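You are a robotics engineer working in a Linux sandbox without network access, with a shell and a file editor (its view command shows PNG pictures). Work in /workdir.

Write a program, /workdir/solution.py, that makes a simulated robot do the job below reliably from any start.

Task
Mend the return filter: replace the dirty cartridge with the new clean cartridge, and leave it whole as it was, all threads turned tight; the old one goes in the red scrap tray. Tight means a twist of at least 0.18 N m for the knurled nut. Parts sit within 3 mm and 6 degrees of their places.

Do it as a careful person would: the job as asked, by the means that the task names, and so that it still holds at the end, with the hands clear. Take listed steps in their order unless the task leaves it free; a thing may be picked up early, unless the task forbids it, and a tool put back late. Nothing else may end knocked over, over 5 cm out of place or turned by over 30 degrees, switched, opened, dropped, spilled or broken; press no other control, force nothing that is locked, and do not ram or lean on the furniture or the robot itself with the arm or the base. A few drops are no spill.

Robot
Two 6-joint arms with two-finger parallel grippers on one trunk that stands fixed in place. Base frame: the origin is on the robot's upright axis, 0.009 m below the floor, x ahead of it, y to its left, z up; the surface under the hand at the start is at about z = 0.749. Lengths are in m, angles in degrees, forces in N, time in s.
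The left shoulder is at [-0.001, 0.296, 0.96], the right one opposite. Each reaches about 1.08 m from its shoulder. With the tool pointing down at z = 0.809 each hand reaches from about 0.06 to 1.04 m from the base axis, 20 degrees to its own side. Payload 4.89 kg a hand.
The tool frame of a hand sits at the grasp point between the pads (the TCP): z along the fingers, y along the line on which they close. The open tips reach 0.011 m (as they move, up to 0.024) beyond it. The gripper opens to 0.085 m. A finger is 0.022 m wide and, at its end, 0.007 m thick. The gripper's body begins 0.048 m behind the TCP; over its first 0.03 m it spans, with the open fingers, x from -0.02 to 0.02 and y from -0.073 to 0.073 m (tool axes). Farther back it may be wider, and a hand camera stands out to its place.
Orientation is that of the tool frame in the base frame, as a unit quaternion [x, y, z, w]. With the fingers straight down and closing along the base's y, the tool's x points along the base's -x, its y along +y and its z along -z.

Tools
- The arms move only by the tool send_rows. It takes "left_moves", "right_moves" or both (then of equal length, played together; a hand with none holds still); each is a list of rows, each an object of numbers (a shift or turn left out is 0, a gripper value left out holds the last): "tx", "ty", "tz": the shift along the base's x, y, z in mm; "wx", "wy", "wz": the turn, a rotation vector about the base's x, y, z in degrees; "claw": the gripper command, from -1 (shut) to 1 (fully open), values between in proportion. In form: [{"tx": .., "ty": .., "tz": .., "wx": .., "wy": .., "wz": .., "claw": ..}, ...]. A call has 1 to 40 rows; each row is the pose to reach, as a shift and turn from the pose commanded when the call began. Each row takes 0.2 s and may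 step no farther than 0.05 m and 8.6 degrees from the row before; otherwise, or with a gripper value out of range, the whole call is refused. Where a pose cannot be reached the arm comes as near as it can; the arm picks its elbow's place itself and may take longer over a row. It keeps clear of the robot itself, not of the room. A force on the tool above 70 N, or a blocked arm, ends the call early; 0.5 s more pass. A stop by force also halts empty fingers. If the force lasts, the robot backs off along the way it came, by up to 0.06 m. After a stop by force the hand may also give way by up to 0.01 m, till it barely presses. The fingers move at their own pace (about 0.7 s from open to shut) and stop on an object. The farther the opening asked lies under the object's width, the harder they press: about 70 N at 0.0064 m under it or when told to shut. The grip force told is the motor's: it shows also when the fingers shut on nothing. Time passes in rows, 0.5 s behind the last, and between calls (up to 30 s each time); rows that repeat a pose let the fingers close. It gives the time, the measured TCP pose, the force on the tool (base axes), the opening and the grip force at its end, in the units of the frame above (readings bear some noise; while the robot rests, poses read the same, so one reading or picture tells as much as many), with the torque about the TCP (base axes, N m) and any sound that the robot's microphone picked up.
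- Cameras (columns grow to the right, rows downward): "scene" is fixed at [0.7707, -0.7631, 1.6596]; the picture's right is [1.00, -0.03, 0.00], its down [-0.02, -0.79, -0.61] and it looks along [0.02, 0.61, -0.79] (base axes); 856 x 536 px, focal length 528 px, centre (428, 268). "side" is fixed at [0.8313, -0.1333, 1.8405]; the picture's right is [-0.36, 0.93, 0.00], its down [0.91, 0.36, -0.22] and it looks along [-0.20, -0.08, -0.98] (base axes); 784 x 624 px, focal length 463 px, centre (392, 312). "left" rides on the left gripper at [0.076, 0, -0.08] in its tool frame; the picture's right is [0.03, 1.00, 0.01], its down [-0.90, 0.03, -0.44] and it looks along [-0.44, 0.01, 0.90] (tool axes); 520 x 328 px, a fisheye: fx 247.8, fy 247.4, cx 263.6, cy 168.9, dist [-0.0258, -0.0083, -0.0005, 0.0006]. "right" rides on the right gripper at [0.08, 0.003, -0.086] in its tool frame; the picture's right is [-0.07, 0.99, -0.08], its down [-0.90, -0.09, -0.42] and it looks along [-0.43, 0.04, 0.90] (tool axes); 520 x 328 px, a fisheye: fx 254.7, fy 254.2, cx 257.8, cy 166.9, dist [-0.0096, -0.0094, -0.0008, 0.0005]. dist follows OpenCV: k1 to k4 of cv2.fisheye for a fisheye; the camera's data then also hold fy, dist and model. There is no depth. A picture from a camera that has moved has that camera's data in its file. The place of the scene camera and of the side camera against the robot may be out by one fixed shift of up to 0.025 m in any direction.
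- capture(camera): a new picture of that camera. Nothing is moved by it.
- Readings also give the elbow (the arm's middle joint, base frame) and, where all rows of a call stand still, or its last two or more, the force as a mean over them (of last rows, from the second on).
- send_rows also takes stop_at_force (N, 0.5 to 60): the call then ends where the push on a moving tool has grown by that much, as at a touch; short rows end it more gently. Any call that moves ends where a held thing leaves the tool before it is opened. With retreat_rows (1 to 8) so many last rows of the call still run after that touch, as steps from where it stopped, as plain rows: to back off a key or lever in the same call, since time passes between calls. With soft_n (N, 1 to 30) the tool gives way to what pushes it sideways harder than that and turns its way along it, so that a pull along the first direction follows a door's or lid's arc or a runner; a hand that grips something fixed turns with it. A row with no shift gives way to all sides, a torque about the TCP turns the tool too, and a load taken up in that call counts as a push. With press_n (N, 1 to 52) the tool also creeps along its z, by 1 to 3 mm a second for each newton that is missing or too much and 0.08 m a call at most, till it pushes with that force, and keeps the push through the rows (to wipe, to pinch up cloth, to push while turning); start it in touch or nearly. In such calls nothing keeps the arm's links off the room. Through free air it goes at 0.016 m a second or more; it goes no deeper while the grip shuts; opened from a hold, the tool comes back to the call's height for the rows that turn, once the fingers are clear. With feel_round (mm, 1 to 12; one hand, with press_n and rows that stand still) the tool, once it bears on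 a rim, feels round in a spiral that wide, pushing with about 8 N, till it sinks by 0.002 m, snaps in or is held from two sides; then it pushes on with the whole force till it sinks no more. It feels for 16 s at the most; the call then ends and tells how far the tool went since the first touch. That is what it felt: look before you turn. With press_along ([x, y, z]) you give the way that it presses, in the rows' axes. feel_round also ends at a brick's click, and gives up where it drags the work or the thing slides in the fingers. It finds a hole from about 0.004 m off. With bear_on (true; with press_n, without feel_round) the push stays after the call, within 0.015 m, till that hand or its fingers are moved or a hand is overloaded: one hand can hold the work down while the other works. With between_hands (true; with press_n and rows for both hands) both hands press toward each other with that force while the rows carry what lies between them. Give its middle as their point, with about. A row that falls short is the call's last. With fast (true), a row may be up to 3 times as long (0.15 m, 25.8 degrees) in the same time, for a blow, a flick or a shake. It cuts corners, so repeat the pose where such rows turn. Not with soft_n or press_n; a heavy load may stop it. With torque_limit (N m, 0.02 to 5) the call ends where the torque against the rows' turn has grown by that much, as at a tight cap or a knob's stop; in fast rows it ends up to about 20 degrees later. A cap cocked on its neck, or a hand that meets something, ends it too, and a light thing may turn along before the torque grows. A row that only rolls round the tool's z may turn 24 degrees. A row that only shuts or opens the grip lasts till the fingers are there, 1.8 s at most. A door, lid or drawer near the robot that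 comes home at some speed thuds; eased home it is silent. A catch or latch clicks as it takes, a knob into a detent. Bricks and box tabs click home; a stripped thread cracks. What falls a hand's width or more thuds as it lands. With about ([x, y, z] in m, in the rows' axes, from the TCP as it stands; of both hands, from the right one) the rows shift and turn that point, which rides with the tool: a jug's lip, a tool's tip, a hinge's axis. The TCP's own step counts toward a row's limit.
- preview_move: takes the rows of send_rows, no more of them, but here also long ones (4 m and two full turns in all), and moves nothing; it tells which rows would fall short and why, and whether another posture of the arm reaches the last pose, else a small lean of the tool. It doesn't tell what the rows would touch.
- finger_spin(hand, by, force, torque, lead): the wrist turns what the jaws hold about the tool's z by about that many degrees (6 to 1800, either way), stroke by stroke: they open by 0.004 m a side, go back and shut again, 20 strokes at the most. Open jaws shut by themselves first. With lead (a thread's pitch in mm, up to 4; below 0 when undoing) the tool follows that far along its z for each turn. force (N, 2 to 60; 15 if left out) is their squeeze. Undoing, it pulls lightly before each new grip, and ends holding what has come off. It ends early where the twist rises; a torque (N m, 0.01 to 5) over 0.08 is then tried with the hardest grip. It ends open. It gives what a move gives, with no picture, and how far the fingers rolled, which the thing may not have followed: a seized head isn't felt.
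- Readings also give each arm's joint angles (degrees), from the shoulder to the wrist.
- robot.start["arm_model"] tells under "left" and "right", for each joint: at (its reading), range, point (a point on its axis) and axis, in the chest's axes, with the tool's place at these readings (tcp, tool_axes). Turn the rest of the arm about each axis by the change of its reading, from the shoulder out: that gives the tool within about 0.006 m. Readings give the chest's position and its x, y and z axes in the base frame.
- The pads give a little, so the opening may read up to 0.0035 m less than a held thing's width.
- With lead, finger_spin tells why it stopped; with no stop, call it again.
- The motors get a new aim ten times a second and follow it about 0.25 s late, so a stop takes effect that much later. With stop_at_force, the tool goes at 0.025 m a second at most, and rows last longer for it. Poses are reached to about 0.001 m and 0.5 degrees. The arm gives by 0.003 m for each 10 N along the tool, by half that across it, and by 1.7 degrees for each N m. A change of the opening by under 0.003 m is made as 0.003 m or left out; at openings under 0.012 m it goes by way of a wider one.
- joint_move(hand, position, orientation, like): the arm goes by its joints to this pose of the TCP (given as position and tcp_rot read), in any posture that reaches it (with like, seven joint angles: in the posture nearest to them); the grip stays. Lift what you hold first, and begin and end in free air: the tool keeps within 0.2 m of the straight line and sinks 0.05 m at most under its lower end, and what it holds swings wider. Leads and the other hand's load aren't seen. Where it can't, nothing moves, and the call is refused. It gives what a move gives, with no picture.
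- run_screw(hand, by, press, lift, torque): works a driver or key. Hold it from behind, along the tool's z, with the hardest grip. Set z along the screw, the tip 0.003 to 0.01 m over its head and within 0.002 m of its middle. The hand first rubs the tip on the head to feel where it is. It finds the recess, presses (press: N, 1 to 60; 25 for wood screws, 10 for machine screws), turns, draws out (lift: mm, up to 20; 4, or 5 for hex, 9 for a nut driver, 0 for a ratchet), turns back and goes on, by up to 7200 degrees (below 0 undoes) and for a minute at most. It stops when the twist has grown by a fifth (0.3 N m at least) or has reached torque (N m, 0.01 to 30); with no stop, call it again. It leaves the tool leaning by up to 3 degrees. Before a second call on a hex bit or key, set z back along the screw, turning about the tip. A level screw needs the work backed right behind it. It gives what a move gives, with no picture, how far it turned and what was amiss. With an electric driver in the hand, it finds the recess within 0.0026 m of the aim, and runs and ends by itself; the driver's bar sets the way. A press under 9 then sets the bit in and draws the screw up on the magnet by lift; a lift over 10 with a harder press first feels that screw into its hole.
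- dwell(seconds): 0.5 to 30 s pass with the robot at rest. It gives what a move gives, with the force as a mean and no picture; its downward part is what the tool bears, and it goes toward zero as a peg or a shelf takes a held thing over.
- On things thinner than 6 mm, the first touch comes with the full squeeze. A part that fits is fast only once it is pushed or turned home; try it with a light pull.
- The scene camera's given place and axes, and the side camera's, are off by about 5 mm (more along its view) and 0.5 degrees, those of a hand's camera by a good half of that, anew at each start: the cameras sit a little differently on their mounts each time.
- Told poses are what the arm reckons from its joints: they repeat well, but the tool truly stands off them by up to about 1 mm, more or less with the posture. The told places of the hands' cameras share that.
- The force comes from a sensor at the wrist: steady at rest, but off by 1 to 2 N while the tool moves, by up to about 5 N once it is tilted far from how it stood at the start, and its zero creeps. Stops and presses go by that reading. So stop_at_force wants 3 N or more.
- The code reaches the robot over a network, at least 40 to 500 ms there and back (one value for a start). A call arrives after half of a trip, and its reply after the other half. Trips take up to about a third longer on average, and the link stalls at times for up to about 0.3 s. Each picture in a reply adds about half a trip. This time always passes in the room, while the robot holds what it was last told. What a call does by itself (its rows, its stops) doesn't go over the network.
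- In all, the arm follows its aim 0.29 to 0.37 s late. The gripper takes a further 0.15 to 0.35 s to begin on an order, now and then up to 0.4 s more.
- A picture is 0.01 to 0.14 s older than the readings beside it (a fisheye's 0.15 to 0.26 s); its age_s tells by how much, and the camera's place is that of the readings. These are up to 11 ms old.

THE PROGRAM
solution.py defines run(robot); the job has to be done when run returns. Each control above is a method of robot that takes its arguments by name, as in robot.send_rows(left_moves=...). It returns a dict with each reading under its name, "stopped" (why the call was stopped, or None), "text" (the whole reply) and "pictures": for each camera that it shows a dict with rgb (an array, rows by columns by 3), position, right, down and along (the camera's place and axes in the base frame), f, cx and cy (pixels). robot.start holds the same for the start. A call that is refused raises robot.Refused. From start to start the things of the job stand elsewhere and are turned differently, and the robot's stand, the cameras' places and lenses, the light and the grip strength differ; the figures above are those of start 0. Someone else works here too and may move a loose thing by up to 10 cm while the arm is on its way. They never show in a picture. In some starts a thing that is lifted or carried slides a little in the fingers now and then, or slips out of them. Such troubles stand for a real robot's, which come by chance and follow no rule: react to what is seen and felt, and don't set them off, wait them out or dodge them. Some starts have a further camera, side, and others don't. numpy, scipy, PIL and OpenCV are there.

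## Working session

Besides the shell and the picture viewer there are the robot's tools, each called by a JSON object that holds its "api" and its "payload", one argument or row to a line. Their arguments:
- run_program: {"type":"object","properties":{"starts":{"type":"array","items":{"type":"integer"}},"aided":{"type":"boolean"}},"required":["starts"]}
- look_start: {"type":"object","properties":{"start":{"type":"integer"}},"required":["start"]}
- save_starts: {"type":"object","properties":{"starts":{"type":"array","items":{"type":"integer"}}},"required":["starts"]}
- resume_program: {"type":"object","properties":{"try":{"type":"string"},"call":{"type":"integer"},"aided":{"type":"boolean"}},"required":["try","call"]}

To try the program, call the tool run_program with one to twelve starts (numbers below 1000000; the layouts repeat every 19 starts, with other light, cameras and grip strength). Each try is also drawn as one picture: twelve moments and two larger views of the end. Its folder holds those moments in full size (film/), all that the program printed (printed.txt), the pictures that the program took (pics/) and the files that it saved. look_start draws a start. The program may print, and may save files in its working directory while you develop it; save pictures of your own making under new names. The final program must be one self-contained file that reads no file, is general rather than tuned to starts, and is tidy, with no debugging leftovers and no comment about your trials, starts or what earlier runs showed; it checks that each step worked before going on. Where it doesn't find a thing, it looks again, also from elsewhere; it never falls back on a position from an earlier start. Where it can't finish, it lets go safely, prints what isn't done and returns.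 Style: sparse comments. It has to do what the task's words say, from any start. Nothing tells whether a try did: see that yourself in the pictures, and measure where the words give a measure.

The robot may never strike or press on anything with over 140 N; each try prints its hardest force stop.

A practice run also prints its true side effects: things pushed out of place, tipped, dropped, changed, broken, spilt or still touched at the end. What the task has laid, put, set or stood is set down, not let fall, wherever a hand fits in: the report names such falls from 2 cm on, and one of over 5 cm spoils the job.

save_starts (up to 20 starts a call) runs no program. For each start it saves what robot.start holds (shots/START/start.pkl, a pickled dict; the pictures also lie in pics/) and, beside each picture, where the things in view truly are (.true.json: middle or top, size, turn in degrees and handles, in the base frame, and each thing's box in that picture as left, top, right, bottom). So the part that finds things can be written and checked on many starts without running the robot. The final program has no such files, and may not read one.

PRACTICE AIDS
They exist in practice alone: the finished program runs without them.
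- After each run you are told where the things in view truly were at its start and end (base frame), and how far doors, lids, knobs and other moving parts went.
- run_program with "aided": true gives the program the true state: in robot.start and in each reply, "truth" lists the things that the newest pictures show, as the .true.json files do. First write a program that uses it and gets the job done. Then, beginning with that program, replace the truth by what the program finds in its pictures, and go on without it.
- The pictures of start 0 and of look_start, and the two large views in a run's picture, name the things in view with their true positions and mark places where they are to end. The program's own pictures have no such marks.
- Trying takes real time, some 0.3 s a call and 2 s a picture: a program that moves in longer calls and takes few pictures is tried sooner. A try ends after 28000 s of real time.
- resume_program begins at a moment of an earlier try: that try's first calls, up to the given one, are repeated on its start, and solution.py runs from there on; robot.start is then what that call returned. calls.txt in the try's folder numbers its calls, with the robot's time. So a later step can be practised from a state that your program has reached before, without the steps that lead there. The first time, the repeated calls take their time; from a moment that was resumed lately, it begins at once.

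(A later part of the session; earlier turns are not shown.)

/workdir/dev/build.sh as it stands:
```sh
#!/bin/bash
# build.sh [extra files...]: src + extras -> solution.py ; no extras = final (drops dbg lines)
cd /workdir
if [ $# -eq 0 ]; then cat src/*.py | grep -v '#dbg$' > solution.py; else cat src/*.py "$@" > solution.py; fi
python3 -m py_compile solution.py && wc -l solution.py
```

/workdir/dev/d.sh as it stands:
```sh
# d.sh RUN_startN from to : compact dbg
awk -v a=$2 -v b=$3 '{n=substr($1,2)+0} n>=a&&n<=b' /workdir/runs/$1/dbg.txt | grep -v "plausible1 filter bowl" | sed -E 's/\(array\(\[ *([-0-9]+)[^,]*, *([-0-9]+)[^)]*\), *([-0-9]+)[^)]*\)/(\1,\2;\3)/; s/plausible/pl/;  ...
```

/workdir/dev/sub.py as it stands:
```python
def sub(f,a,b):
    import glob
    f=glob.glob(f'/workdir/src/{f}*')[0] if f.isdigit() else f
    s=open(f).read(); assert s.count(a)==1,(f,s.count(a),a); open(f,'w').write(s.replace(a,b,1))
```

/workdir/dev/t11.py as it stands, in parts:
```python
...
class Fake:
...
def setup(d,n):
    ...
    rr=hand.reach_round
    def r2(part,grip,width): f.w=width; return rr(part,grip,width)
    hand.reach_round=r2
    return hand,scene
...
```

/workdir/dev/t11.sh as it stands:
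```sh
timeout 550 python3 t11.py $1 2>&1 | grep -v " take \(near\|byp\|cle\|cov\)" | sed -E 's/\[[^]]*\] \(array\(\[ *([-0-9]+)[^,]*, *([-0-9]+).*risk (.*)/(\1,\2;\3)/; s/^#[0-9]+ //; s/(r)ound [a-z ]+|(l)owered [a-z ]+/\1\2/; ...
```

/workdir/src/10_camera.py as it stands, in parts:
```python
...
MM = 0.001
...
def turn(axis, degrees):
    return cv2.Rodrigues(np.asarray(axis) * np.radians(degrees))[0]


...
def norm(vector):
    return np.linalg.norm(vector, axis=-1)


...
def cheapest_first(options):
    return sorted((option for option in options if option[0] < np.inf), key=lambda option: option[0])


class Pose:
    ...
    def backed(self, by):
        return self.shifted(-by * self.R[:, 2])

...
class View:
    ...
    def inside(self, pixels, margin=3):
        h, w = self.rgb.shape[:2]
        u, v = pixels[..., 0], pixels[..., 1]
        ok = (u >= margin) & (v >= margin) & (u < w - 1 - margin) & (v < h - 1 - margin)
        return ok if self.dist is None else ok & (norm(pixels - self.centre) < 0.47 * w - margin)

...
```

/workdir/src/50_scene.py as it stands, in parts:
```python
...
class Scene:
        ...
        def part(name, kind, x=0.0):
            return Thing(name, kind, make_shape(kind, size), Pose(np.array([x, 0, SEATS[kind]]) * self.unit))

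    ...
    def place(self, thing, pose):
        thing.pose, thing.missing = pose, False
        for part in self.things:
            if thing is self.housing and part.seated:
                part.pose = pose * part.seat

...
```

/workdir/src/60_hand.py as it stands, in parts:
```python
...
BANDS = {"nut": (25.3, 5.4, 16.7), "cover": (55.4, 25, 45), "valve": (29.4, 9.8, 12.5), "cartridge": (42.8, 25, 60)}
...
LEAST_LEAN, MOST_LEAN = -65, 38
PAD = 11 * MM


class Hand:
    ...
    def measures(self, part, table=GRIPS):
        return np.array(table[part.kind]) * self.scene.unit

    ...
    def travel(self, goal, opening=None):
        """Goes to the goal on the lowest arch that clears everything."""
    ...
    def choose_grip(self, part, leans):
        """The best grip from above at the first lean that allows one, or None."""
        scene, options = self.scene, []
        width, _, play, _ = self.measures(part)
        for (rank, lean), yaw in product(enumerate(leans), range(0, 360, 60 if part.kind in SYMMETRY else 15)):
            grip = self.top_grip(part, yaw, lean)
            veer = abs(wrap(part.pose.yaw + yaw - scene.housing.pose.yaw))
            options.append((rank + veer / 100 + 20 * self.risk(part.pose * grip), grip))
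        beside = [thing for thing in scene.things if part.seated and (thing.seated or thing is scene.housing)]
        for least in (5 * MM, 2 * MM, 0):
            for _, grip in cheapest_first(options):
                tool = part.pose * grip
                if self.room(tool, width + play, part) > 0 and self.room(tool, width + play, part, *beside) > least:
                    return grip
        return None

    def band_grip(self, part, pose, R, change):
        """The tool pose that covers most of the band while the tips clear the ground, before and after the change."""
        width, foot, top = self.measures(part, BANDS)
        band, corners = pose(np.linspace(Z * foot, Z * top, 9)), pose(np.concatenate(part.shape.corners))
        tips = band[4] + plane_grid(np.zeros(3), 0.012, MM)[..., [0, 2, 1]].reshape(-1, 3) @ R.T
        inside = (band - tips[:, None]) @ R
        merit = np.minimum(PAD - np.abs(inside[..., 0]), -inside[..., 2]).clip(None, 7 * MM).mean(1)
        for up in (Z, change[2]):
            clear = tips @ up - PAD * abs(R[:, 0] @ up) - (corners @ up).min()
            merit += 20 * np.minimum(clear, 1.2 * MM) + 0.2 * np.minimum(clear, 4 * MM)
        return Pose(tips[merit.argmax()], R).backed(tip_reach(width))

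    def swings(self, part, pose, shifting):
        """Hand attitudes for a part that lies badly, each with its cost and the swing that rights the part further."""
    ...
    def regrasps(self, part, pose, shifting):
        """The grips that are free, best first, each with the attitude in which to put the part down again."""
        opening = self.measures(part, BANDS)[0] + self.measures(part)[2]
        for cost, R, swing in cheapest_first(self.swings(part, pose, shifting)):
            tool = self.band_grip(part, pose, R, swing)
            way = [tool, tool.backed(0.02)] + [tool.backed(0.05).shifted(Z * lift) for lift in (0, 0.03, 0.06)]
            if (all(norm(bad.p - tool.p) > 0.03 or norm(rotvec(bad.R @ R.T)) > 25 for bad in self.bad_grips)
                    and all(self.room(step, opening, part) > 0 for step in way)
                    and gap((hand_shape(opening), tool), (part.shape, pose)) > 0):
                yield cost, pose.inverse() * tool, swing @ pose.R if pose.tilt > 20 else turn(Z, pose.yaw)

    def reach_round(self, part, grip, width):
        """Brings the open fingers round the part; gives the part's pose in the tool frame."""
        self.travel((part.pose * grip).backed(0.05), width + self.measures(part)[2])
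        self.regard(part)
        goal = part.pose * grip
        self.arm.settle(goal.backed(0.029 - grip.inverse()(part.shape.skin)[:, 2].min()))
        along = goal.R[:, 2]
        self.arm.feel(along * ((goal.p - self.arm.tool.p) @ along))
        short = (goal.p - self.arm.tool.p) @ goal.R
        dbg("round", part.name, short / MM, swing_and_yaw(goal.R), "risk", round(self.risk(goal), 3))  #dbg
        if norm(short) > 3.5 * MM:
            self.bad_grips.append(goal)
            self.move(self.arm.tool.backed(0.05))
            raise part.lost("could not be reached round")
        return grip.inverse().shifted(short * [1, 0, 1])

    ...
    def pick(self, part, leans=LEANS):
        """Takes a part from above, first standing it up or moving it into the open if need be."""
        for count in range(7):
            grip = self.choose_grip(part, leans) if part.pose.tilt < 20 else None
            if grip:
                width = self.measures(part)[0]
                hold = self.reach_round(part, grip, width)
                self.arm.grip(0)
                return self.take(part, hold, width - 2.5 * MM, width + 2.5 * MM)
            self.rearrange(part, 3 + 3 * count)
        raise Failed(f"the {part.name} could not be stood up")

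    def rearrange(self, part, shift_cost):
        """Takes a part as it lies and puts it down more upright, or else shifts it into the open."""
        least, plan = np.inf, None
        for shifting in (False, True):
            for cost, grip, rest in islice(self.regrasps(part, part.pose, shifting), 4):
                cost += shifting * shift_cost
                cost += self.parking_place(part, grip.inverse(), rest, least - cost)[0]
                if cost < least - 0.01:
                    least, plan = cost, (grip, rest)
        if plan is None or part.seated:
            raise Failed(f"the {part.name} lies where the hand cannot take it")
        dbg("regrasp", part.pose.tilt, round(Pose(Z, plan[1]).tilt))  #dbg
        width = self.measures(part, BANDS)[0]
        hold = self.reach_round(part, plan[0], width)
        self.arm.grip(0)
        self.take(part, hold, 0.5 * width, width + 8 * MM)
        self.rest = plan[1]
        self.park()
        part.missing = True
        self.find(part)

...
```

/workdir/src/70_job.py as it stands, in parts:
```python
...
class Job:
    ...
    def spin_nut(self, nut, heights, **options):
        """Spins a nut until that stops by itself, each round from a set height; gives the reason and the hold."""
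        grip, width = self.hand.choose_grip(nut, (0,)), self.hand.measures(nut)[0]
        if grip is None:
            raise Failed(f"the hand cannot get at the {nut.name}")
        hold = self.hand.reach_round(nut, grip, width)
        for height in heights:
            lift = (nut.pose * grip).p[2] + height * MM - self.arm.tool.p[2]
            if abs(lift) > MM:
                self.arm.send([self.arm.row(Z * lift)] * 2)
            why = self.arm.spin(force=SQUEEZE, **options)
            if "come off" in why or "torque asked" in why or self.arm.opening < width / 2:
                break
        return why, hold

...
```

```bash
cd /workdir/dev; cat > e3.py <<'EOF'
from sub import sub
sub('60','''PAD = 11 * MM
''','''PAD, BAND_PLAY = 11 * MM, 11 * MM
''')
sub('60','''        merit = np.minimum(PAD - np.abs(inside[..., 0]), -inside[..., 2]).clip(None, 7 * MM).mean(1)
''','''        merit = np.minimum(PAD - np.abs(inside[..., 0]), -inside[..., 2]).clip(None, 7 * MM).mean(1)
        merit -= 0.01 * np.abs(inside[:, 4, 0])
''')
sub('60','''        opening = self.measures(part, BANDS)[0] + self.measures(part)[2]
        for cost, R, swing in cheapest_first(self.swings(part, pose, shifting)):
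            tool = self.band_grip(part, pose, R, swing)
''','''        opening = self.measures(part, BANDS)[0] + BAND_PLAY
        offsets = product((0, 6 * MM, -6 * MM), [0], (0, -4 * MM)) if shifting else [(0, 0, 0)]
        for offset, (cost, R, swing) in product(offsets, cheapest_first(self.swings(part, pose, shifting))):
            tool, cost = self.band_grip(part, pose, R, swing) * Pose(offset), cost + norm(offset) / (4 * MM)
''')
sub('60','''    def reach_round(self, part, grip, width):
        """Brings the open fingers round the part; gives the part's pose in the tool frame."""
        self.travel((part.pose * grip).backed(0.05), width + self.measures(part)[2])
''','''    def reach_round(self, part, grip, opening):
        """Brings the open fingers round the part; gives the part's pose in the tool frame."""
        self.travel((part.pose * grip).backed(0.05), opening)
''')
sub('60','''                width = self.measures(part)[0]
                hold = self.reach_round(part, grip, width)
''','''                width, _, play, _ = self.measures(part)
                hold = self.reach_round(part, grip, width + play)
''')
sub('60','''        hold = self.reach_round(part, plan[0], width)
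''','''        hold = self.reach_round(part, plan[0], width + BAND_PLAY)
''')
sub('70','''        grip, width = self.hand.choose_grip(nut, (0,)), self.hand.measures(nut)[0]
''','''        grip, (width, _, play, _) = self.hand.choose_grip(nut, (0,)), self.hand.measures(nut)
''')
sub('70','''        hold = self.hand.reach_round(nut, grip, width)
''','''        hold = self.hand.reach_round(nut, grip, width + play)
''')
sub('/workdir/dev/t11.py','''def r2(part,grip,width): f.w=width; return rr(part,grip,width)''','''def r2(part,grip,width):
        f.w=width-(BAND_PLAY if abs(width-BAND_PLAY-hand.measures(part,BANDS)[0])<1e-6 else hand.measures(part)[2]); return rr(part,grip,width)''')
EOF
python3 e3.py
cat > t25.py <<'EOF'
from t11 import *
hand,scene=setup('runs/016_start17',284); p=scene['bypass valve']
R=turn(Z,22.7); scene.place(p,Pose(np.array([0.8087,-0.1613,0.769])-p.shape.middle,R))
t0=time.time(); hand.pick(p); print(time.time()-t0)
EOF
python3 t25.py; (bash t11.sh 1 > /tmp/a1 & bash t11.sh 2 > /tmp/a2 & wait); cat /tmp/a1 /tmp/a2 | cut -c1-230
```

```text
#0 regrasp 0 0
#3 round bypass valve [0 0 0] (array([-3.4941, 13.04  ,  0.    ]), 14.999999999999996) risk 0.005
#4 take bypass valve 0.02963 0.01481 0.03763 [-0.00062 6.5e-17 0.027]
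#9 lowered bypass valve [0 0 -8] (array([-13.04  ,  -3.4941,   0.    ]), 105.0) risk 0.015
#15 round bypass valve [0 0 0] (array([-0., -0.,  0.]), -67.30000000000001) risk 0.012
#16 take bypass valve 0.02378 0.02128 0.02628 [2.5e-18 0 0.038]
4.564884901046753

start2 near nut 180 [ 0.23 -0.05  0.  ] 94 | 180 90 r(50,-24;0.022) l(-30,14;0) | 90 0 r(50,-24;0.022) l(-30,14;0) r(-0,0;0.017) time 7.9 
start2 near nut 90 [-0.025  0.048  0.   ] -108 | 90 90 r(-12,4;0.001) l(10,8;0.006) | 90 0 r(-38,-34;0.015) l(-37,-7;0.008) r(-0,-0;0.003) time 4.7 
start2 bypass valve 101 [0.014 0.092 0.   ] -152 | 101 54 r(8,-16;0.02) l(25,13;0.011) | 54 0 r(-21,-11;0.01) l(26,13;0.011) r(0,0;0.002) time 7.5 
start2 bypass valve 54 [0.151 0.088 0.   ] -80 | 54 0 r(5,0;0.016) l(-45,16;0.004) r(0,0;0.017) time 3.8 
start2 bypass valve 180 [0.165 0.006 0.   ] 29 | 180 101 r(52,-1;0.022) l(-22,-12;0.014) | 101 54 r(24,13;0.009) l(-16,-9;0.009) | 54 0 r(28,15;0.011) l(-11,-18;0.004) r(-0,0;0.003) time 16.1 
start2 clean cartridge 90 [-0.045  0.163  0.   ] -17 | 90 90 r(-3,-12;0.009) l(-12,3;0.013) | 90 0 r(62,-18;0.022) l(-24,-5;0.012) r(0,-0;0.009) time 6.1 
start2 cover 95 [0.044 0.243 0.   ] 11 | 95 95 r(3,-17;0.082) l(-17,-3;0.01) | 95 95 r(13,2;0.012) l(-4,-12;0.013) | 95 0 r(-12,-35;0.019) l(55,10;0.021) r(-0,0;0.002) time 16.9 
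start11 near nut 180 [0.14  0.089 0.   ] -104 | 180 90 r(-24,-0;0) l(-31,-56;0.022) | 90 0 r(12,21;0.011) l(-55,-33;0.022) r(0,-0;0.006) time 10.1 
start11 near nut 90 [-0.086  0.239  0.   ] 10 | 90 90 r(17,2;0.043) l(6,16;0.006) | 90 0 r(-27,10;0.013) l(-21,-56;0.022) r(0,0;0.006) time 3.6 
start11 bypass valve 101 [-0.104  0.118  0.   ] 96 | 101 54 r(8,0;0.004) l(-55,-5;0.011) | 54 0 r(-10,-1;0.019) l(-52,-38;0.022) r(0,0;0.005) time 6.8 
start11 bypass valve 54 [0.095 0.221 0.   ] -170 | 54 54 r(23,-2;0.024) l(21,9;0.005) | 54 0 r(25,-31;0.007) l(10,8;0) r(-0,-0;0) time 5.0 
start11 bypass valve 180 [0.107 0.198 0.   ] -68 | 180 101 r(24,9;0.002) l(-32,-42;0.027) | 101 54 r(6,7;0) l(-22,-29;0) | 54 0 r(8,10;0) l(-24,-32;0.005) r(-0,0;0) time 9.7 
start11 clean cartridge 90 [0.054 0.164 0.   ] 93 | 90 90 r(-13,-0;0) l(-11,-7;0.003) | 90 0 r(-47,-31;0) l(-15,-30;0) r(0,-0;0.01) time 4.4 
start11 cover 95 [-0.073  0.181  0.   ] -167 | 95 0 r(8,-36;0.03) l(41,39;0.018) r(0,-0;0) time 4.7 
start4 near nut 180 [-0.117  0.199  0.   ] -21 | 180 90 r(55,8;0) l(-33,-5;0.021) | 90 0 r(55,8;0) l(-31,12;0.017) r(-0,-0;0) time 5.9 
start4 near nut 90 [ 0.184 -0.001  0.   ] 169 | 90 90 r(7,-22;0) l(23,-4;0) | 90 0 r(39,-34;0) l(-37,7;0.021) r(-0,-0;0) time 7.7 
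start4 bypass valve 101 [0.106 0.182 0.   ] -13 | 101 101 r(16,17;0.015) l(23,-5;0) | 101 54 r(26,8;0) l(14,-13;0.004) | 54 0 r(8,-7;0.027) l(-61,-19;0.022) r(-0,-0;0.018) time 17.3 
start4 bypass valve 54 [-0.09   0.069  0.   ] -103 | 54 54 r(13,-3;0) l(13,-3;0.011) | 54 0 r(31,-7;0) l(20,6;0) r(0,-0;0.019) time 5.6 
start4 bypass valve 180 [0.119 0.222 0.   ] -81 | 180 101 r(52,8;0.007) l(24,-9;0) | 101 54 r(16,-6;0.007) l(-50,-40;0.022) | 54 0 r(25,20;0) l(20,-7;0.005) r(-0,-0;0.019) time 19.9 
start4 clean cartridge 90 [0.204 0.131 0.   ] -152 | 90 0 r(15,-29;0.012) l(47,-30;0) r(-0,-0;0) time 3.0 
start4 cover 95 [-0.125  0.189  0.   ] -151 | 95 0 r(29,-53;0.022) l(29,-17;0) r(-0,-0;0.013) time 7.5 
start2 near nut 180 [-0.031  0.185  0.   ] 4 | 180 90 r(11,-31;0.019) l(42,-36;0.022) | 90 0 r(-25,22;0) l(-55,10;0.01) r(0,-0;0.017) time 7.2 
start2 near nut 90 [-0.128 -0.004  0.   ] -22 | 90 90 r(1,2;0.019) l(-2,1;0.014) | 90 0 r(-35,14;0) l(-51,-6;0.019) r(-0,-0;0.017) time 4.4 
start2 bypass valve 101 [0.118 0.048 0.   ] 66 | 101 54 r(-16,7;0.012) l(23,16;0.013) | 54 0 r(-19,-14;0.009) l(24,17;0.013) r(0,-0;0.001) time 9.3 
start2 bypass valve 54 [0.237 0.139 0.   ] 138 | 54 54 r(-3,-17;0.02) l(-3,-17;0.005) | 54 0 r(-16,-17;0.006) l(28,9;0.013) r(0,-0;0.003) time 7.1 
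start2 bypass valve 180 [0.206 0.171 0.   ] 94 | 180 101 r(1,-25;0.02) l(43,29;0.02) | 101 54 r(-15,-10;0.006) l(23,16;0.012) | 54 0 r(-20,-13;0.009) l(24,16;0.013) r(-0,0;0.003) time 13.0 
start2 clean cartridge 90 [0.22  0.065 0.   ] 25 | 90 90 r(1,-2;0.018) l(2,1;0.017) | 90 0 r(-26,-12;0.017) l(60,-5;0.022) r(-0,-0;0.009) time 6.1 
start2 cover 95 [0.087 0.202 0.   ] 96 | 95 95 r(17,-2;inf) l(16,6;0.015) | 95 0 r(-46,-33;0.02) l(34,-15;0.021) r(-4,-9;0.004) time 8.9 
start11 near nut 180 [0.207 0.115 0.   ] 68 | 180 90 r(-20,-26;0) l(-7,-55;0.022) | 90 0 r(4,33;0.005) l(-7,-55;0.022) r(-0,-0;0.006) time 9.2 
start11 near nut 90 [0.049 0.142 0.   ] -151 | 90 90 r(9,9;0) l(9,9;0) | 90 0 r(14,-25;0) l(-31,-51;0.022) r(-0,0;0.009) time 5.6 
start11 bypass valve 101 [ 0.059 -0.024  0.   ] 32 | 101 101 r(22,6;0.019) l(-22,-6;0) | 101 54 r(19,-31;0.006) l(4,8;0) | 54 0 r(-18,-35;0) l(11,7;0) r(-0,-0;0) time 9.4 
start11 bypass valve 54 [-0.135  0.146  0.   ] -54 | 54 54 r(13,-2;0) l(13,-2;0) | 54 0 r(19,14;0.005) l(-12,-27;0) r(-0,-0;0) time 5.2 
start11 bypass valve 180 [0.209 0.192 0.   ] 74 | 180 101 r(28,-29;0.013) l(-10,-36;0) | 101 54 r(0,0;0) l(-12,-44;0) | 54 0 r(-0,-2;0) l(-15,-54;0.022) r(-0,-0;0.005) time 9.3 
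start11 clean cartridge 90 [0.239 0.107 0.   ] 49 | 90 90 r(10,-8;0.018) l(12,4;0.02) | 90 0 r(-49,-16;0) l(-7,-37;0.002) r(0,-0;0.01) time 3.9 
start11 cover 95 [-0.142  0.192  0.   ] -49 | 95 0 r(46,39;0.019) l(22,-25;0.002) r(-0,-0;0) time 3.9 
start4 near nut 180 [0.03  0.071 0.   ] -54 | 180 180 r(13,1;0) l(13,1;0.01) | 180 90 r(59,-9;0) l(-28,4;0.017) | 90 0 r(55,-9;0.022) l(-33,5;0.018) r(-0,0;0) time 47.2 
start4 near nut 90 [0.052 0.228 0.   ] 133 | 90 90 r(33,7;0.023) l(33,7;0) | 90 0 r(-44,-41;0.022) l(21,20;0) r(0,-0;0.02) time 8.3 
start4 bypass valve 101 [ 0.236 -0.021  0.   ] 92 | 101 101 r(-12,-4;0) l(13,-2;0) | 101 54 r(16,-8;0) l(28,1;0) | 54 0 r(10,0;0.008) l(-54,-34;0.022) r(0,-0;0.019) time 21.1 
start4 bypass valve 54 [ 0.072 -0.085  0.   ] 158 | 54 54 r(3,-0;0.005) l(1,2;0.002) | 54 0 r(19,-25;0) l(21,3;0) r(-0,-0;0.019) time 10.0 
start4 bypass valve 180 [0.221 0.175 0.   ] 17 | 180 101 r(28,-15;0) l(41,-22;0) | 101 54 r(15,-8;0.013) l(-55,-34;0.022) | 54 0 r(27,16;0) l(21,0;0) r(-0,-0;0.019) time 19.8 
start4 clean cartridge 90 [-0.031 -0.097  0.   ] -85 | 90 0 r(33,2;0.022) l(50,-24;0.004) r(-0,-0;0) time 3.4 
start4 cover 95 [-0.106 -0.08   0.   ] -152 | 95 0 r(14,-26;0.016) l(55,-34;0.012) r(0,0;0.013) time 6.5 
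```

```bash
cd /workdir; cp -r src bak/src_017; dev/build.sh dev/dbg.py dev/hook.py; python3 -c "import solution"
```

```text
1775 solution.py
```

{"api": "run_program", "payload": {
  "starts": [100,101,102,103,104,105,106,107,108,109,110,111]
}}

```text
start 100: the program ran to its end; ended at 1144 s after 288 calls; force stops 0; side effects: none; picture: runs/017_start100/film.png
truly, at the start (base frame, m): clean cartridge middle [0.943, -0.232, 0.773], turned -42.0 degrees; filter cover middle [0.762, -0.134, 0.83], turned -43.0 degrees; knurled nut middle [0.715, -0.091, 0.815], turned -43.0 degrees; knurled nut middle [0.809, -0.177, 0.815], turned 50.0 degrees; red scrap tray top [1.034, -0.356, 0.743], turned -42.0 degrees
truly, at the end (base frame, m): clean cartridge middle [0.762, -0.135, 0.79], turned 24.0 degrees; filter cover middle [0.763, -0.135, 0.83], turned -43.0 degrees; knurled nut middle [0.715, -0.091, 0.815], turned 112.0 degrees; knurled nut middle [0.809, -0.178, 0.815], turned -174.0 degrees; dirty cartridge middle [1.034, -0.356, 0.776], turned 1.0 degrees; red scrap tray top [1.034, -0.356, 0.743], turned -42.0 degrees; filter bowl middle [0.762, -0.134, 0.777], turned -43.0 degrees; return filter board middle [0.941, -0.176, 0.735], turned -42.0 degrees; red scrap tray middle [1.034, -0.356, 0.753], turned -42.0 degrees; leaflet middle [1.088, 0.078, 0.863], turned -43.0 degrees
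Trying again: the bypass valve is not where it should be.
cpu 32.029712994

start 101: the program ran to its end; ended at 1136 s after 254 calls; force stops 0; side effects: none; picture: runs/017_start101/film.png
truly, at the start (base frame, m): clean cartridge middle [0.925, -0.263, 0.782], turned -39.0 degrees; filter cover middle [0.737, -0.178, 0.841], turned -39.0 degrees; knurled nut middle [0.686, -0.137, 0.827], turned -164.0 degrees; knurled nut middle [0.789, -0.219, 0.826], turned -108.0 degrees; red scrap tray top [1.023, -0.38, 0.751], turned -39.0 degrees; motor oil bottle middle [0.598, -0.367, 0.852], turned -57.0 degrees
truly, at the end (base frame, m): clean cartridge middle [0.736, -0.177, 0.8], turned 14.0 degrees; filter cover middle [0.737, -0.177, 0.841], turned -38.0 degrees; knurled nut middle [0.685, -0.137, 0.825], turned 118.0 degrees; knurled nut middle [0.788, -0.218, 0.825], turned 176.0 degrees; dirty cartridge middle [1.023, -0.38, 0.786], turned -120.0 degrees; red scrap tray top [1.023, -0.38, 0.751], turned -39.0 degrees; filter bowl middle [0.737, -0.177, 0.786], turned -38.0 degrees; motor oil bottle middle [0.598, -0.367, 0.852], turned -57.0 degrees; return filter board middle [0.918, -0.207, 0.743], turned -39.0 degrees; red scrap tray middle [1.023, -0.38, 0.762], turned -39.0 degrees; leaflet middle [1.071, 0.032, 0.872], turned -41.0 degrees; motor oil bottle middle [0.669, 0.342, 0.852], turned -132.0 degrees
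Trying again: the near nut did not come between the fingers.
cpu 16.686791752

start 102: the program ran to its end; ended at 1210 s after 224 calls; force stops 0; side effects: none; picture: runs/017_start102/film.png
truly, at the start (base frame, m): clean cartridge middle [0.955, -0.242, 0.776], turned -40.0 degrees; filter cover middle [0.769, -0.153, 0.832], turned -40.0 degrees; knurled nut middle [0.721, -0.114, 0.817], turned -40.0 degrees; knurled nut middle [0.817, -0.193, 0.817], turned 112.0 degrees; red scrap tray top [1.051, -0.361, 0.746], turned -40.0 degrees; degreaser spray bottle middle [0.786, -0.49, 0.87], turned -103.0 degrees; gear pump middle [0.729, 0.359, 0.796], turned -14.0 degrees; filter bowl middle [0.769, -0.153, 0.78], turned -40.0 degrees
truly, at the end (base frame, m): clean cartridge middle [0.768, -0.154, 0.793], turned 41.0 degrees; filter cover middle [0.768, -0.153, 0.832], turned -39.0 degrees; knurled nut middle [0.72, -0.114, 0.817], turned -155.0 degrees; knurled nut middle [0.816, -0.193, 0.817], turned 160.0 degrees; dirty cartridge middle [1.018, -0.357, 0.779], turned 120.0 degrees; red scrap tray top [1.051, -0.361, 0.746], turned -40.0 degrees; filter bowl middle [0.768, -0.154, 0.78], turned -40.0 degrees; return filter board middle [0.949, -0.186, 0.739], turned -40.0 degrees; degreaser spray bottle middle [0.786, -0.49, 0.87], turned -103.0 degrees; red scrap tray middle [1.051, -0.361, 0.757], turned -40.0 degrees; leaflet middle [1.112, 0.046, 0.867], turned -42.0 degrees
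cpu 14.423531205

start 103: the program ran to its end; ended at 1162 s after 241 calls; force stops 0; side effects: none; picture: runs/017_start103/film.png
truly, at the start (base frame, m): clean cartridge middle [0.887, -0.368, 0.78], turned -50.0 degrees; filter cover middle [0.72, -0.248, 0.837], turned -50.0 degrees; knurled nut middle [0.679, -0.199, 0.821], turned -50.0 degrees; knurled nut middle [0.761, -0.296, 0.821], turned -50.0 degrees; red scrap tray top [0.961, -0.502, 0.75], turned -50.0 degrees
truly, at the end (base frame, m): clean cartridge middle [0.721, -0.248, 0.797], turned 5.0 degrees; filter cover middle [0.72, -0.248, 0.837], turned -50.0 degrees; knurled nut middle [0.68, -0.199, 0.821], turned -142.0 degrees; knurled nut middle [0.761, -0.297, 0.821], turned -178.0 degrees; dirty cartridge middle [0.946, -0.484, 0.784], turned 91.0 degrees; red scrap tray top [0.961, -0.502, 0.75], turned -50.0 degrees; filter bowl middle [0.72, -0.248, 0.784], turned -50.0 degrees; return filter board middle [0.892, -0.312, 0.742], turned -50.0 degrees; red scrap tray middle [0.961, -0.502, 0.761], turned -50.0 degrees; leaflet middle [1.04, -0.052, 0.871], turned -51.0 degrees
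cpu 15.464292588

start 104: the program ran to its end; ended at 1215 s after 236 calls; force stops 0; side effects: none; picture: runs/017_start104/film.png
truly, at the start (base frame, m): clean cartridge middle [0.937, -0.238, 0.783], turned -45.0 degrees; filter cover middle [0.76, -0.133, 0.842], turned -45.0 degrees; knurled nut middle [0.714, -0.087, 0.827], turned -7.0 degrees; knurled nut middle [0.806, -0.178, 0.828], turned 176.0 degrees; red scrap tray top [1.023, -0.365, 0.753], turned -45.0 degrees; degreaser spray bottle middle [0.657, -0.372, 0.876], turned 57.0 degrees
truly, at the end (base frame, m): clean cartridge middle [0.759, -0.133, 0.801], turned 16.0 degrees; filter cover middle [0.759, -0.134, 0.842], turned -45.0 degrees; knurled nut middle [0.713, -0.087, 0.826], turned 165.0 degrees; knurled nut middle [0.806, -0.178, 0.826], turned 152.0 degrees; dirty cartridge middle [1.022, -0.364, 0.787], turned -120.0 degrees; red scrap tray top [1.023, -0.365, 0.753], turned -45.0 degrees; filter bowl middle [0.759, -0.133, 0.788], turned -45.0 degrees; degreaser spray bottle middle [0.657, -0.372, 0.876], turned 57.0 degrees; return filter board middle [0.937, -0.181, 0.745], turned -45.0 degrees; red scrap tray middle [1.023, -0.365, 0.763], turned -45.0 degrees; leaflet middle [1.106, 0.058, 0.874], turned -44.0 degrees
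Trying again: the cover is not where it should be.
cpu 17.854862913

start 105: the program ran to its end; ended at 1254 s after 257 calls; force stops 0; side effects: none; picture: runs/017_start105/film.png
truly, at the start (base frame, m): clean cartridge middle [0.948, -0.299, 0.784], turned -42.0 degrees; filter cover middle [0.766, -0.201, 0.839], turned -42.0 degrees; knurled nut middle [0.721, -0.16, 0.825], turned 167.0 degrees; knurled nut middle [0.812, -0.243, 0.824], turned -42.0 degrees; red scrap tray top [1.039, -0.422, 0.755], turned -42.0 degrees; filter bowl middle [0.766, -0.201, 0.788], turned -42.0 degrees
truly, at the end (base frame, m): clean cartridge middle [0.765, -0.202, 0.8], turned 6.0 degrees; filter cover middle [0.765, -0.201, 0.839], turned -42.0 degrees; knurled nut middle [0.719, -0.161, 0.824], turned 116.0 degrees; knurled nut middle [0.81, -0.243, 0.824], turned 59.0 degrees; dirty cartridge middle [1.014, -0.398, 0.788], turned -165.0 degrees; red scrap tray top [1.039, -0.422, 0.755], turned -42.0 degrees; filter bowl middle [0.765, -0.202, 0.788], turned -42.0 degrees; return filter board middle [0.945, -0.242, 0.747], turned -42.0 degrees; red scrap tray middle [1.039, -0.422, 0.767], turned -42.0 degrees; leaflet middle [1.161, -0.063, 0.876], turned -41.0 degrees
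Trying again: the far nut did not catch its thread.
cpu 16.291844411

start 106: the program ran to its end; ended at 1063 s after 232 calls; force stops 0; side effects: none; picture: runs/017_start106/film.png
truly, at the start (base frame, m): clean cartridge middle [0.914, -0.148, 0.783], turned 3.0 degrees; filter cover middle [0.717, -0.209, 0.842], turned 3.0 degrees; knurled nut middle [0.652, -0.212, 0.828], turned -138.0 degrees; knurled nut middle [0.782, -0.205, 0.826], turned 3.0 degrees; red scrap tray top [1.066, -0.169, 0.753], turned 3.0 degrees
truly, at the end (base frame, m): clean cartridge middle [0.718, -0.209, 0.801], turned 6.0 degrees; filter cover middle [0.719, -0.21, 0.842], turned 3.0 degrees; knurled nut middle [0.653, -0.212, 0.826], turned -155.0 degrees; knurled nut middle [0.783, -0.206, 0.826], turned 150.0 degrees; dirty cartridge middle [1.033, -0.172, 0.788], turned 105.0 degrees; red scrap tray top [1.066, -0.169, 0.753], turned 3.0 degrees; filter bowl middle [0.718, -0.209, 0.788], turned 3.0 degrees; return filter board middle [0.872, -0.11, 0.745], turned 3.0 degrees; water jug middle [0.752, -0.422, 0.796], turned 30.0 degrees; degreaser spray bottle middle [0.968, -0.438, 0.876], turned 50.0 degrees; red scrap tray middle [1.066, -0.169, 0.765], turned 3.0 degrees; leaflet middle [0.775, 0.167, 0.874], turned 5.0 degrees
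cpu 13.870711401

start 107: the program ran to its end; ended at 1312 s after 257 calls; force stops 0; side effects: none; picture: runs/017_start107/film.png
truly, at the start (base frame, m): clean cartridge middle [0.878, -0.381, 0.775], turned -51.0 degrees; filter cover middle [0.714, -0.256, 0.833], turned -52.0 degrees; knurled nut middle [0.673, -0.205, 0.819], turned -115.0 degrees; knurled nut middle [0.754, -0.307, 0.818], turned -52.0 degrees; red scrap tray top [0.948, -0.517, 0.744], turned -51.0 degrees; motor oil bottle middle [0.608, -0.52, 0.846], turned -60.0 degrees
truly, at the end (base frame, m): clean cartridge middle [0.705, -0.254, 0.793], turned 0.0 degrees; filter cover middle [0.704, -0.254, 0.833], turned -53.0 degrees; knurled nut middle [0.665, -0.202, 0.818], turned -134.0 degrees; knurled nut middle [0.744, -0.306, 0.818], turned 77.0 degrees; dirty cartridge middle [0.932, -0.5, 0.779], turned 75.0 degrees; red scrap tray top [0.948, -0.517, 0.744], turned -51.0 degrees; filter bowl middle [0.704, -0.254, 0.779], turned -53.0 degrees; motor oil bottle middle [0.608, -0.52, 0.846], turned -60.0 degrees; return filter board middle [0.884, -0.325, 0.736], turned -51.0 degrees; red scrap tray middle [0.948, -0.517, 0.754], turned -51.0 degrees
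Trying again: the clean cartridge is not where it should be.
Trying again: the far nut did not get tight.
cpu 18.989076496

start 108: the program ran to its end; ended at 1032 s after 257 calls; force stops 0; side effects: none; picture: runs/017_start108/film.png
truly, at the start (base frame, m): clean cartridge middle [0.917, -0.321, 0.773], turned -49.0 degrees; filter cover middle [0.749, -0.202, 0.828], turned -49.0 degrees; knurled nut middle [0.709, -0.156, 0.815], turned 139.0 degrees; knurled nut middle [0.789, -0.249, 0.813], turned -49.0 degrees; red scrap tray top [0.992, -0.455, 0.745], turned -49.0 degrees; filter bowl middle [0.749, -0.202, 0.777], turned -49.0 degrees
truly, at the end (base frame, m): clean cartridge middle [0.748, -0.203, 0.79], turned 1.0 degrees; filter cover middle [0.749, -0.203, 0.828], turned -50.0 degrees; knurled nut middle [0.709, -0.156, 0.813], turned 94.0 degrees; knurled nut middle [0.788, -0.25, 0.813], turned 71.0 degrees; dirty cartridge middle [0.994, -0.454, 0.777], turned 120.0 degrees; red scrap tray top [0.992, -0.455, 0.745], turned -49.0 degrees; filter bowl middle [0.748, -0.203, 0.777], turned -50.0 degrees; return filter board middle [0.922, -0.265, 0.736], turned -49.0 degrees; red scrap tray middle [0.992, -0.455, 0.756], turned -49.0 degrees; leaflet middle [1.131, -0.066, 0.865], turned -51.0 degrees
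Trying again: the bypass valve slipped out of the fingers.
Trying again: the clean cartridge is not where it should be.
cpu 16.993336834

start 109: the program ran to its end; ended at 982 s after 236 calls; force stops 0; side effects: none; picture: runs/017_start109/film.png
truly, at the start (base frame, m): clean cartridge middle [0.891, -0.348, 0.786], turned -47.0 degrees; filter cover middle [0.719, -0.235, 0.842], turned -47.0 degrees; knurled nut middle [0.677, -0.19, 0.829], turned -177.0 degrees; knurled nut middle [0.761, -0.281, 0.829], turned -94.0 degrees; red scrap tray top [0.971, -0.479, 0.757], turned -47.0 degrees; soap dispenser middle [0.756, -0.629, 0.828], turned 57.0 degrees; filter bowl middle [0.719, -0.235, 0.79], turned -47.0 degrees
truly, at the end (base frame, m): clean cartridge middle [0.716, -0.235, 0.803], turned -5.0 degrees; filter cover middle [0.716, -0.235, 0.842], turned -47.0 degrees; knurled nut middle [0.674, -0.19, 0.827], turned 68.0 degrees; knurled nut middle [0.758, -0.281, 0.827], turned 135.0 degrees; dirty cartridge middle [0.948, -0.452, 0.79], turned 90.0 degrees; red scrap tray top [0.971, -0.479, 0.757], turned -47.0 degrees; filter bowl middle [0.716, -0.235, 0.79], turned -47.0 degrees; return filter board middle [0.894, -0.292, 0.749], turned -47.0 degrees; red scrap tray middle [0.971, -0.479, 0.768], turned -47.0 degrees; soap dispenser middle [0.756, -0.629, 0.828], turned 57.0 degrees; leaflet middle [1.065, -0.061, 0.878], turned -50.0 degrees
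cpu 16.116194396

start 110: the program ran to its end; ended at 1113 s after 231 calls; force stops 0; side effects: none; picture: runs/017_start110/film.png
truly, at the start (base frame, m): clean cartridge middle [0.937, -0.238, 0.783], turned -42.0 degrees; filter cover middle [0.756, -0.14, 0.84], turned -42.0 degrees; knurled nut middle [0.71, -0.097, 0.825], turned 174.0 degrees; knurled nut middle [0.803, -0.182, 0.826], turned 139.0 degrees; red scrap tray top [1.028, -0.361, 0.754], turned -42.0 degrees; soap dispenser middle [0.63, -0.368, 0.824], turned 19.0 degrees; filter bowl middle [0.756, -0.14, 0.787], turned -42.0 degrees
truly, at the end (base frame, m): clean cartridge middle [0.755, -0.141, 0.8], turned 20.0 degrees; filter cover middle [0.756, -0.141, 0.839], turned -42.0 degrees; knurled nut middle [0.709, -0.098, 0.824], turned 169.0 degrees; knurled nut middle [0.801, -0.183, 0.824], turned 110.0 degrees; dirty cartridge middle [1.014, -0.377, 0.787], turned -151.0 degrees; red scrap tray top [1.028, -0.361, 0.754], turned -42.0 degrees; filter bowl middle [0.755, -0.141, 0.787], turned -42.0 degrees; return filter board middle [0.935, -0.181, 0.746], turned -42.0 degrees; soap dispenser middle [0.63, -0.368, 0.824], turned 19.0 degrees; red scrap tray middle [1.028, -0.361, 0.765], turned -42.0 degrees; leaflet middle [1.121, 0.044, 0.875], turned -42.0 degrees
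cpu 15.63254568

start 111: the program ran to its end; ended at 1128 s after 230 calls; force stops 0; side effects: none; picture: runs/017_start111/film.png
truly, at the start (base frame, m): clean cartridge middle [0.906, -0.269, 0.777], turned -45.0 degrees; filter cover middle [0.729, -0.163, 0.833], turned -46.0 degrees; knurled nut middle [0.685, -0.119, 0.82], turned -26.0 degrees; knurled nut middle [0.773, -0.207, 0.82], turned -115.0 degrees; red scrap tray top [0.991, -0.397, 0.747], turned -45.0 degrees; motor oil bottle middle [0.627, -0.399, 0.849], turned 95.0 degrees; two-way radio middle [0.703, 0.301, 0.828], turned 169.0 degrees; filter bowl middle [0.729, -0.163, 0.781], turned -45.0 degrees
truly, at the end (base frame, m): clean cartridge middle [0.729, -0.163, 0.794], turned 15.0 degrees; filter cover middle [0.729, -0.163, 0.833], turned -45.0 degrees; knurled nut middle [0.685, -0.119, 0.818], turned 172.0 degrees; knurled nut middle [0.773, -0.207, 0.818], turned -116.0 degrees; dirty cartridge middle [0.952, -0.394, 0.78], turned 96.0 degrees; red scrap tray top [0.991, -0.397, 0.747], turned -45.0 degrees; filter bowl middle [0.729, -0.163, 0.781], turned -45.0 degrees; motor oil bottle middle [0.627, -0.399, 0.849], turned 95.0 degrees; return filter board middle [0.906, -0.213, 0.739], turned -45.0 degrees; red scrap tray middle [0.991, -0.397, 0.758], turned -45.0 degrees; leaflet middle [1.097, 0.002, 0.868], turned -46.0 degrees
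cpu 15.264760603
```

```bash
cd /workdir; bash dev/d.sh 017_start107 195 260 210; grep "filter bowl" runs/017_start107/dbg.txt | cut -c1-80;  grep "filter bowl" runs/017_start109/dbg.txt | cut -c1-80
```

```text
#199 lowered near nut [0.087 -0.22 0.79] (0,-0;88) risk 0.001
#201 pull [0.6729 -0.2059 0.8496] -1.3
#202 pull [0.6729 -0.2059 0.8497] 4.6
#207 rise 6.615
#207 pl1 near nut [0.6727 -0.2064 0.8243] yaw -51.4 tilt 0 0.8899 [0.86 0.00088] 
#211 round near nut [-0.45 -0.25 0.33] (0,0;173) risk inf
#213    reply t 936.4 force:25 by:1800 lead:1.25 torque:0.33 [0.6726 -0.2059 0.8434] w 0.0382 F [0.1, -1.0, 0.7] 
#214    reply t 1001 force:25 by:1800 lead:1.25 torque:0.33 [0.6729 -0.2051 0.8423] w 0.0382 F [0.4, -1.1, 0.8] 
#215    reply t 1023 force:25 by:1800 lead:1.25 torque:0.33 [0.6731 -0.2052 0.8429] w 0.0382 F [0.2, -1.2, 1.3] the twist at the wrist rose to the torque asked for
#217 rise 1.001
#217 pl1 near nut [0.6726 -0.2063 0.8187] yaw -51.3 tilt 0 0.8281 [0.83 0.015] 
#217 ===== screw_on far nut
#219 pl1 far nut [0.8642 -0.2478 0.7489] yaw 149.1 tilt 0 0.8638 [0.78 0.21] 
#222 round far nut [-0.44 -0.31 0.27] (-0,-0;-45) risk 0.002
#223 take far nut 0.0257 0.023 0.028 [-0.00044 -5.4e-35 0.034]
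#226 held far nut [0.7544 -0.3080 0.8500] yaw -91.3 tilt 0 0.7221 0.7245 [5.5e-05 4.1e-05 0.017] 
#231 lowered far nut [0.067 -0.28 0.69] (0,-0;73) risk 0.003
#233 pull [0.7538 -0.3078 0.8502] 0.2
#234 pull [0.7538 -0.3079 0.8502] 2.3
#235 pull [0.7538 -0.3079 0.8502] 6.5
#240 rise 6.108
#240 pl1 far nut [0.7536 -0.3089 0.8238] yaw -51.8 tilt 0 0.8658 [0.82 0.052] 
#243 round far nut [0.089 0.051 -0.074] (-0,0;-156) risk 0.014
#245    reply t 1153 force:25 by:1800 lead:1.25 torque:0.33 [0.7532 -0.3076 0.8434] w 0.0382 F [0.1, -0.9, 0.8] 
#246    reply t 1232 force:25 by:1800 lead:1.25 torque:0.33 [0.7525 -0.3038 0.8528] w 0 F [-0.1, -0.6, 0.7] the grip shut on nothing
#248 rise 2.69
#248 pl1 far nut [0.7436 -0.3070 0.8204] yaw -53.1 tilt 0 0.817 [0.86 0.028] 
#248 SETBACK the far nut did not get tight
#250 rise 1.05
#250 pl1 far nut [0.7439 -0.3076 0.8187] yaw -53.1 tilt 0 0.8574 [0.79 0.042] 
#252 round far nut [0.18 0.098 0.33] (-0,-0;-53) risk 0.014
#254    reply t 1307 force:25 by:1800 lead:1.25 torque:0.33 [0.7439 -0.3065 0.8439] w 0.0382 F [0.1, -1.5, 1.1] the twist at the wrist rose to the torque asked for
#256 rise 0.6915
#256 pl1 far nut [0.7433 -0.3071 0.8184] yaw -53.3 tilt 0 0.8276 [0.83 0.046] 
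#41 plausible1 filter bowl [0.7144 -0.2572 0.7795] yaw -51.5 tilt 0 0.7295 [0.38
#60 plausible1 filter bowl [0.7132 -0.2565 0.7795] yaw -51.6 tilt 0 0.7792 [0.7 
#84 plausible1 filter bowl [0.7136 -0.2567 0.7795] yaw -51.6 tilt 0 0.7997 [0.61
#99 plausible1 filter bowl [0.7135 -0.2570 0.7795] yaw -51.5 tilt 0 0.8466 [0.4 
#113 plausible1 filter bowl [0.7138 -0.2571 0.7795] yaw -51.5 tilt 0 0.8586 [0.4
#145 plausible1 filter bowl [0.7135 -0.2569 0.7795] yaw -51.5 tilt 0 0.7562 [0.4
#150 plausible1 filter bowl [0.7134 -0.2569 0.7795] yaw -51.5 tilt 0 0.7462 [0.4
#158 plausible1 filter bowl [0.7138 -0.2567 0.7795] yaw -51.7 tilt 0 0.7412 [0.3
#164 plausible1 filter bowl [0.7139 -0.2569 0.7795] yaw -51.6 tilt 0 0.7497 [0.3
#174 plausible1 filter bowl [0.7134 -0.2567 0.7795] yaw -51.4 tilt 0 0.8341 [0.6
#181 plausible1 filter bowl [0.7137 -0.2569 0.7795] yaw -51.5 tilt 0 0.821 [0.62
#193 plausible1 filter bowl [0.7136 -0.2567 0.7795] yaw -51.5 tilt 0 0.7041 [0.6
#207 plausible1 filter bowl [0.7132 -0.2578 0.7795] yaw -51.4 tilt 0 0.7015 [0.4
#217 plausible1 filter bowl [0.7133 -0.2568 0.7795] yaw -51.3 tilt 0 0.7383 [0.5
#226 plausible1 filter bowl [0.7128 -0.2564 0.7795] yaw -51.5 tilt 0 0.6763 [0.4
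#240 plausible1 filter bowl [0.7132 -0.2575 0.7795] yaw -51.8 tilt 0 0.7966 [0.6
#248 plausible1 filter bowl [0.7043 -0.2548 0.7795] yaw -53.1 tilt 0 0.6152 [0.5
#250 plausible1 filter bowl [0.7045 -0.2555 0.7795] yaw -53.1 tilt 0 0.8009 [0.7
#256 plausible1 filter bowl [0.7044 -0.2549 0.7795] yaw -53.3 tilt 0 0.6453 [0.5
#41 plausible1 filter bowl [0.7200 -0.2348 0.7908] yaw -47.3 tilt 0 0.6948 [0.36
#58 plausible1 filter bowl [0.7183 -0.2336 0.7908] yaw -47.5 tilt 0 0.7412 [0.68
#75 plausible1 filter bowl [0.7196 -0.2343 0.7908] yaw -47.3 tilt 0 0.7789 [0.62
#92 plausible1 filter bowl [0.7199 -0.2344 0.7908] yaw -47.2 tilt 0 0.8222 [0.42
#107 plausible1 filter bowl [0.7196 -0.2343 0.7908] yaw -47.1 tilt 0 0.7787 [0.4
#131 plausible1 filter bowl [0.7190 -0.2345 0.7908] yaw -47.2 tilt 0 0.8006 [0.4
#138 plausible1 filter bowl [0.7189 -0.2345 0.7908] yaw -47.2 tilt 0 0.7879 [0.4
#150 plausible1 filter bowl [0.7196 -0.2345 0.7908] yaw -47.3 tilt 0 0.786 [0.39
#156 plausible1 filter bowl [0.7194 -0.2345 0.7908] yaw -47.2 tilt 0 0.8152 [0.3
#166 plausible1 filter bowl [0.7192 -0.2347 0.7908] yaw -47.1 tilt 0 0.7526 [0.6
#171 plausible1 filter bowl [0.7191 -0.2348 0.7908] yaw -47.2 tilt 0 0.7353 [0.5
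#179 plausible1 filter bowl [0.7191 -0.2352 0.7908] yaw -47.2 tilt 0 0.6886 [0.6
#190 plausible1 filter bowl [0.7196 -0.2344 0.7908] yaw -47.3 tilt 0 0.6538 [0.3
#203 plausible1 filter bowl [0.7173 -0.2348 0.7908] yaw -46.0 tilt 0 0.746 [0.35
#213 plausible1 filter bowl [0.7163 -0.2349 0.7908] yaw -46.1 tilt 0 0.6287 [0.4
#226 plausible1 filter bowl [0.7167 -0.2348 0.7908] yaw -46.3 tilt 0 0.7684 [0.6
#235 plausible1 filter bowl [0.7153 -0.2353 0.7908] yaw -47.2 tilt 0 0.5035 [0.5
```

```bash
cd /workdir; grep -B14 -A3 "did not catch" runs/017_start105/dbg.txt | cut -c1-170; echo; grep -B6 -A8 "did not come" runs/017_start101/dbg.txt | cut -c1-170; grep -h "text" runs/017*/dbg.txt | sed -E 's/^#[0-9]+//' | sort | uniq -c | sort -rn | head
```

```text
#199 ===== screw_on far nut
#201 plausible1 far nut [0.8582 -0.1127 0.7591] yaw 157.2 tilt 0 0.8281 [0.74 0.25] 
#204 round far nut [-0.37 -0.038 0.28] (array([-0., -0.,  0.]), -37.844147183145814) risk 0.007
#205 take far nut 0.0239 0.02152 0.02652 [-0.00037 3.5e-35 0.033]
#208 held far nut [0.8118 -0.2446 0.8566] yaw -82.4 tilt 0 0.7083 0.7072 [0.00031 -0.0023 0.32] 
#208 plausible1 filter bowl [0.7651 -0.2016 0.7879] yaw -41.8 tilt 0 0.6749 [0.4 0.044] 
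#210 lowered far nut [-0.077 -0.52 1.3] (array([ 0., -0.,  0.]), 83.20384757057865) risk 0.003
#212 pull [0.8111 -0.2436 0.8574] -3.2
#213 pull [0.8111 -0.2436 0.8578] 0.8
#214 pull [0.8110 -0.2434 0.8597] 0
#215 pull [0.8111 -0.2435 0.8609] 0.2
#216 pull [0.8110 -0.2424 0.8624] 0.3
#217 pull [0.8109 -0.2432 0.8645] 0
#218 pull [0.8108 -0.2433 0.8653] -0.2
#219 SETBACK the far nut did not catch its thread
#221 held far nut [0.8360 -0.0919 0.7795] yaw 157.4 tilt 0 0.6091 0.7279 [0.0046 -2.8e-05 -0.73] 
#223 lowered far nut [0.56 0.6 0] (array([-0., -0.,  0.]), -37.55822822090742) risk 0.005
#227 plausible1 far nut [0.8380 -0.0923 0.7591] yaw 157.4 tilt 0 0.8187 [0.75 0.25] 

#173 rise 0.4051
#173 plausible1 cover [0.7370 -0.1773 0.8416] yaw -38.1 tilt 0 0.7112 [0.96 0] 
#173 ===== screw_on near nut
#175 plausible1 near nut [0.7465 -0.0266 0.7556] yaw 161.8 tilt 0 0.8293 [0.82 0.18] 
#180 round near nut [0.51 0.043 0.58] (array([-0., -0.,  0.]), -33.19242751292332) risk 0
#181 take near nut 0 0.0233 0.0283 [0.00051 -1.1e-34 0.034]
#183 SETBACK the near nut did not come between the fingers
#193 fits 0:0.75 45:0.47 45:0.46 45:0.46 90:0.40 90:0.35 90:0.34 180:0.31
#193 free near nut [0.6664 -0.0052 0.7554] yaw -0.6 tilt 0 0.7513 
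#193 flip near nut [0.6664 -0.0052 0.7612] yaw 0.0 tilt 179 -0.312 
#193 plausible3 near nut [0.6664 -0.0052 0.7556] yaw 0.0 tilt 0 0.748 [0.85 0.15] 
#195 plausible1 near nut [0.6664 -0.0051 0.7556] yaw 162.0 tilt 0 0.8015 [0.83 0.17] 
#201 round near nut [-0.17 0.65 0.082] (array([-0., -0.,  0.]), -33.00000000000002) risk 0.001
#202 take near nut 0.0261 0.0233 0.0283 [-0.00017 -1.1e-34 0.033]
#205 held near nut [0.6853 -0.1358 0.8587] yaw -68.5 tilt 0 0.5629 0.611 [-0.0015 -0.00059 -0.36] 
```

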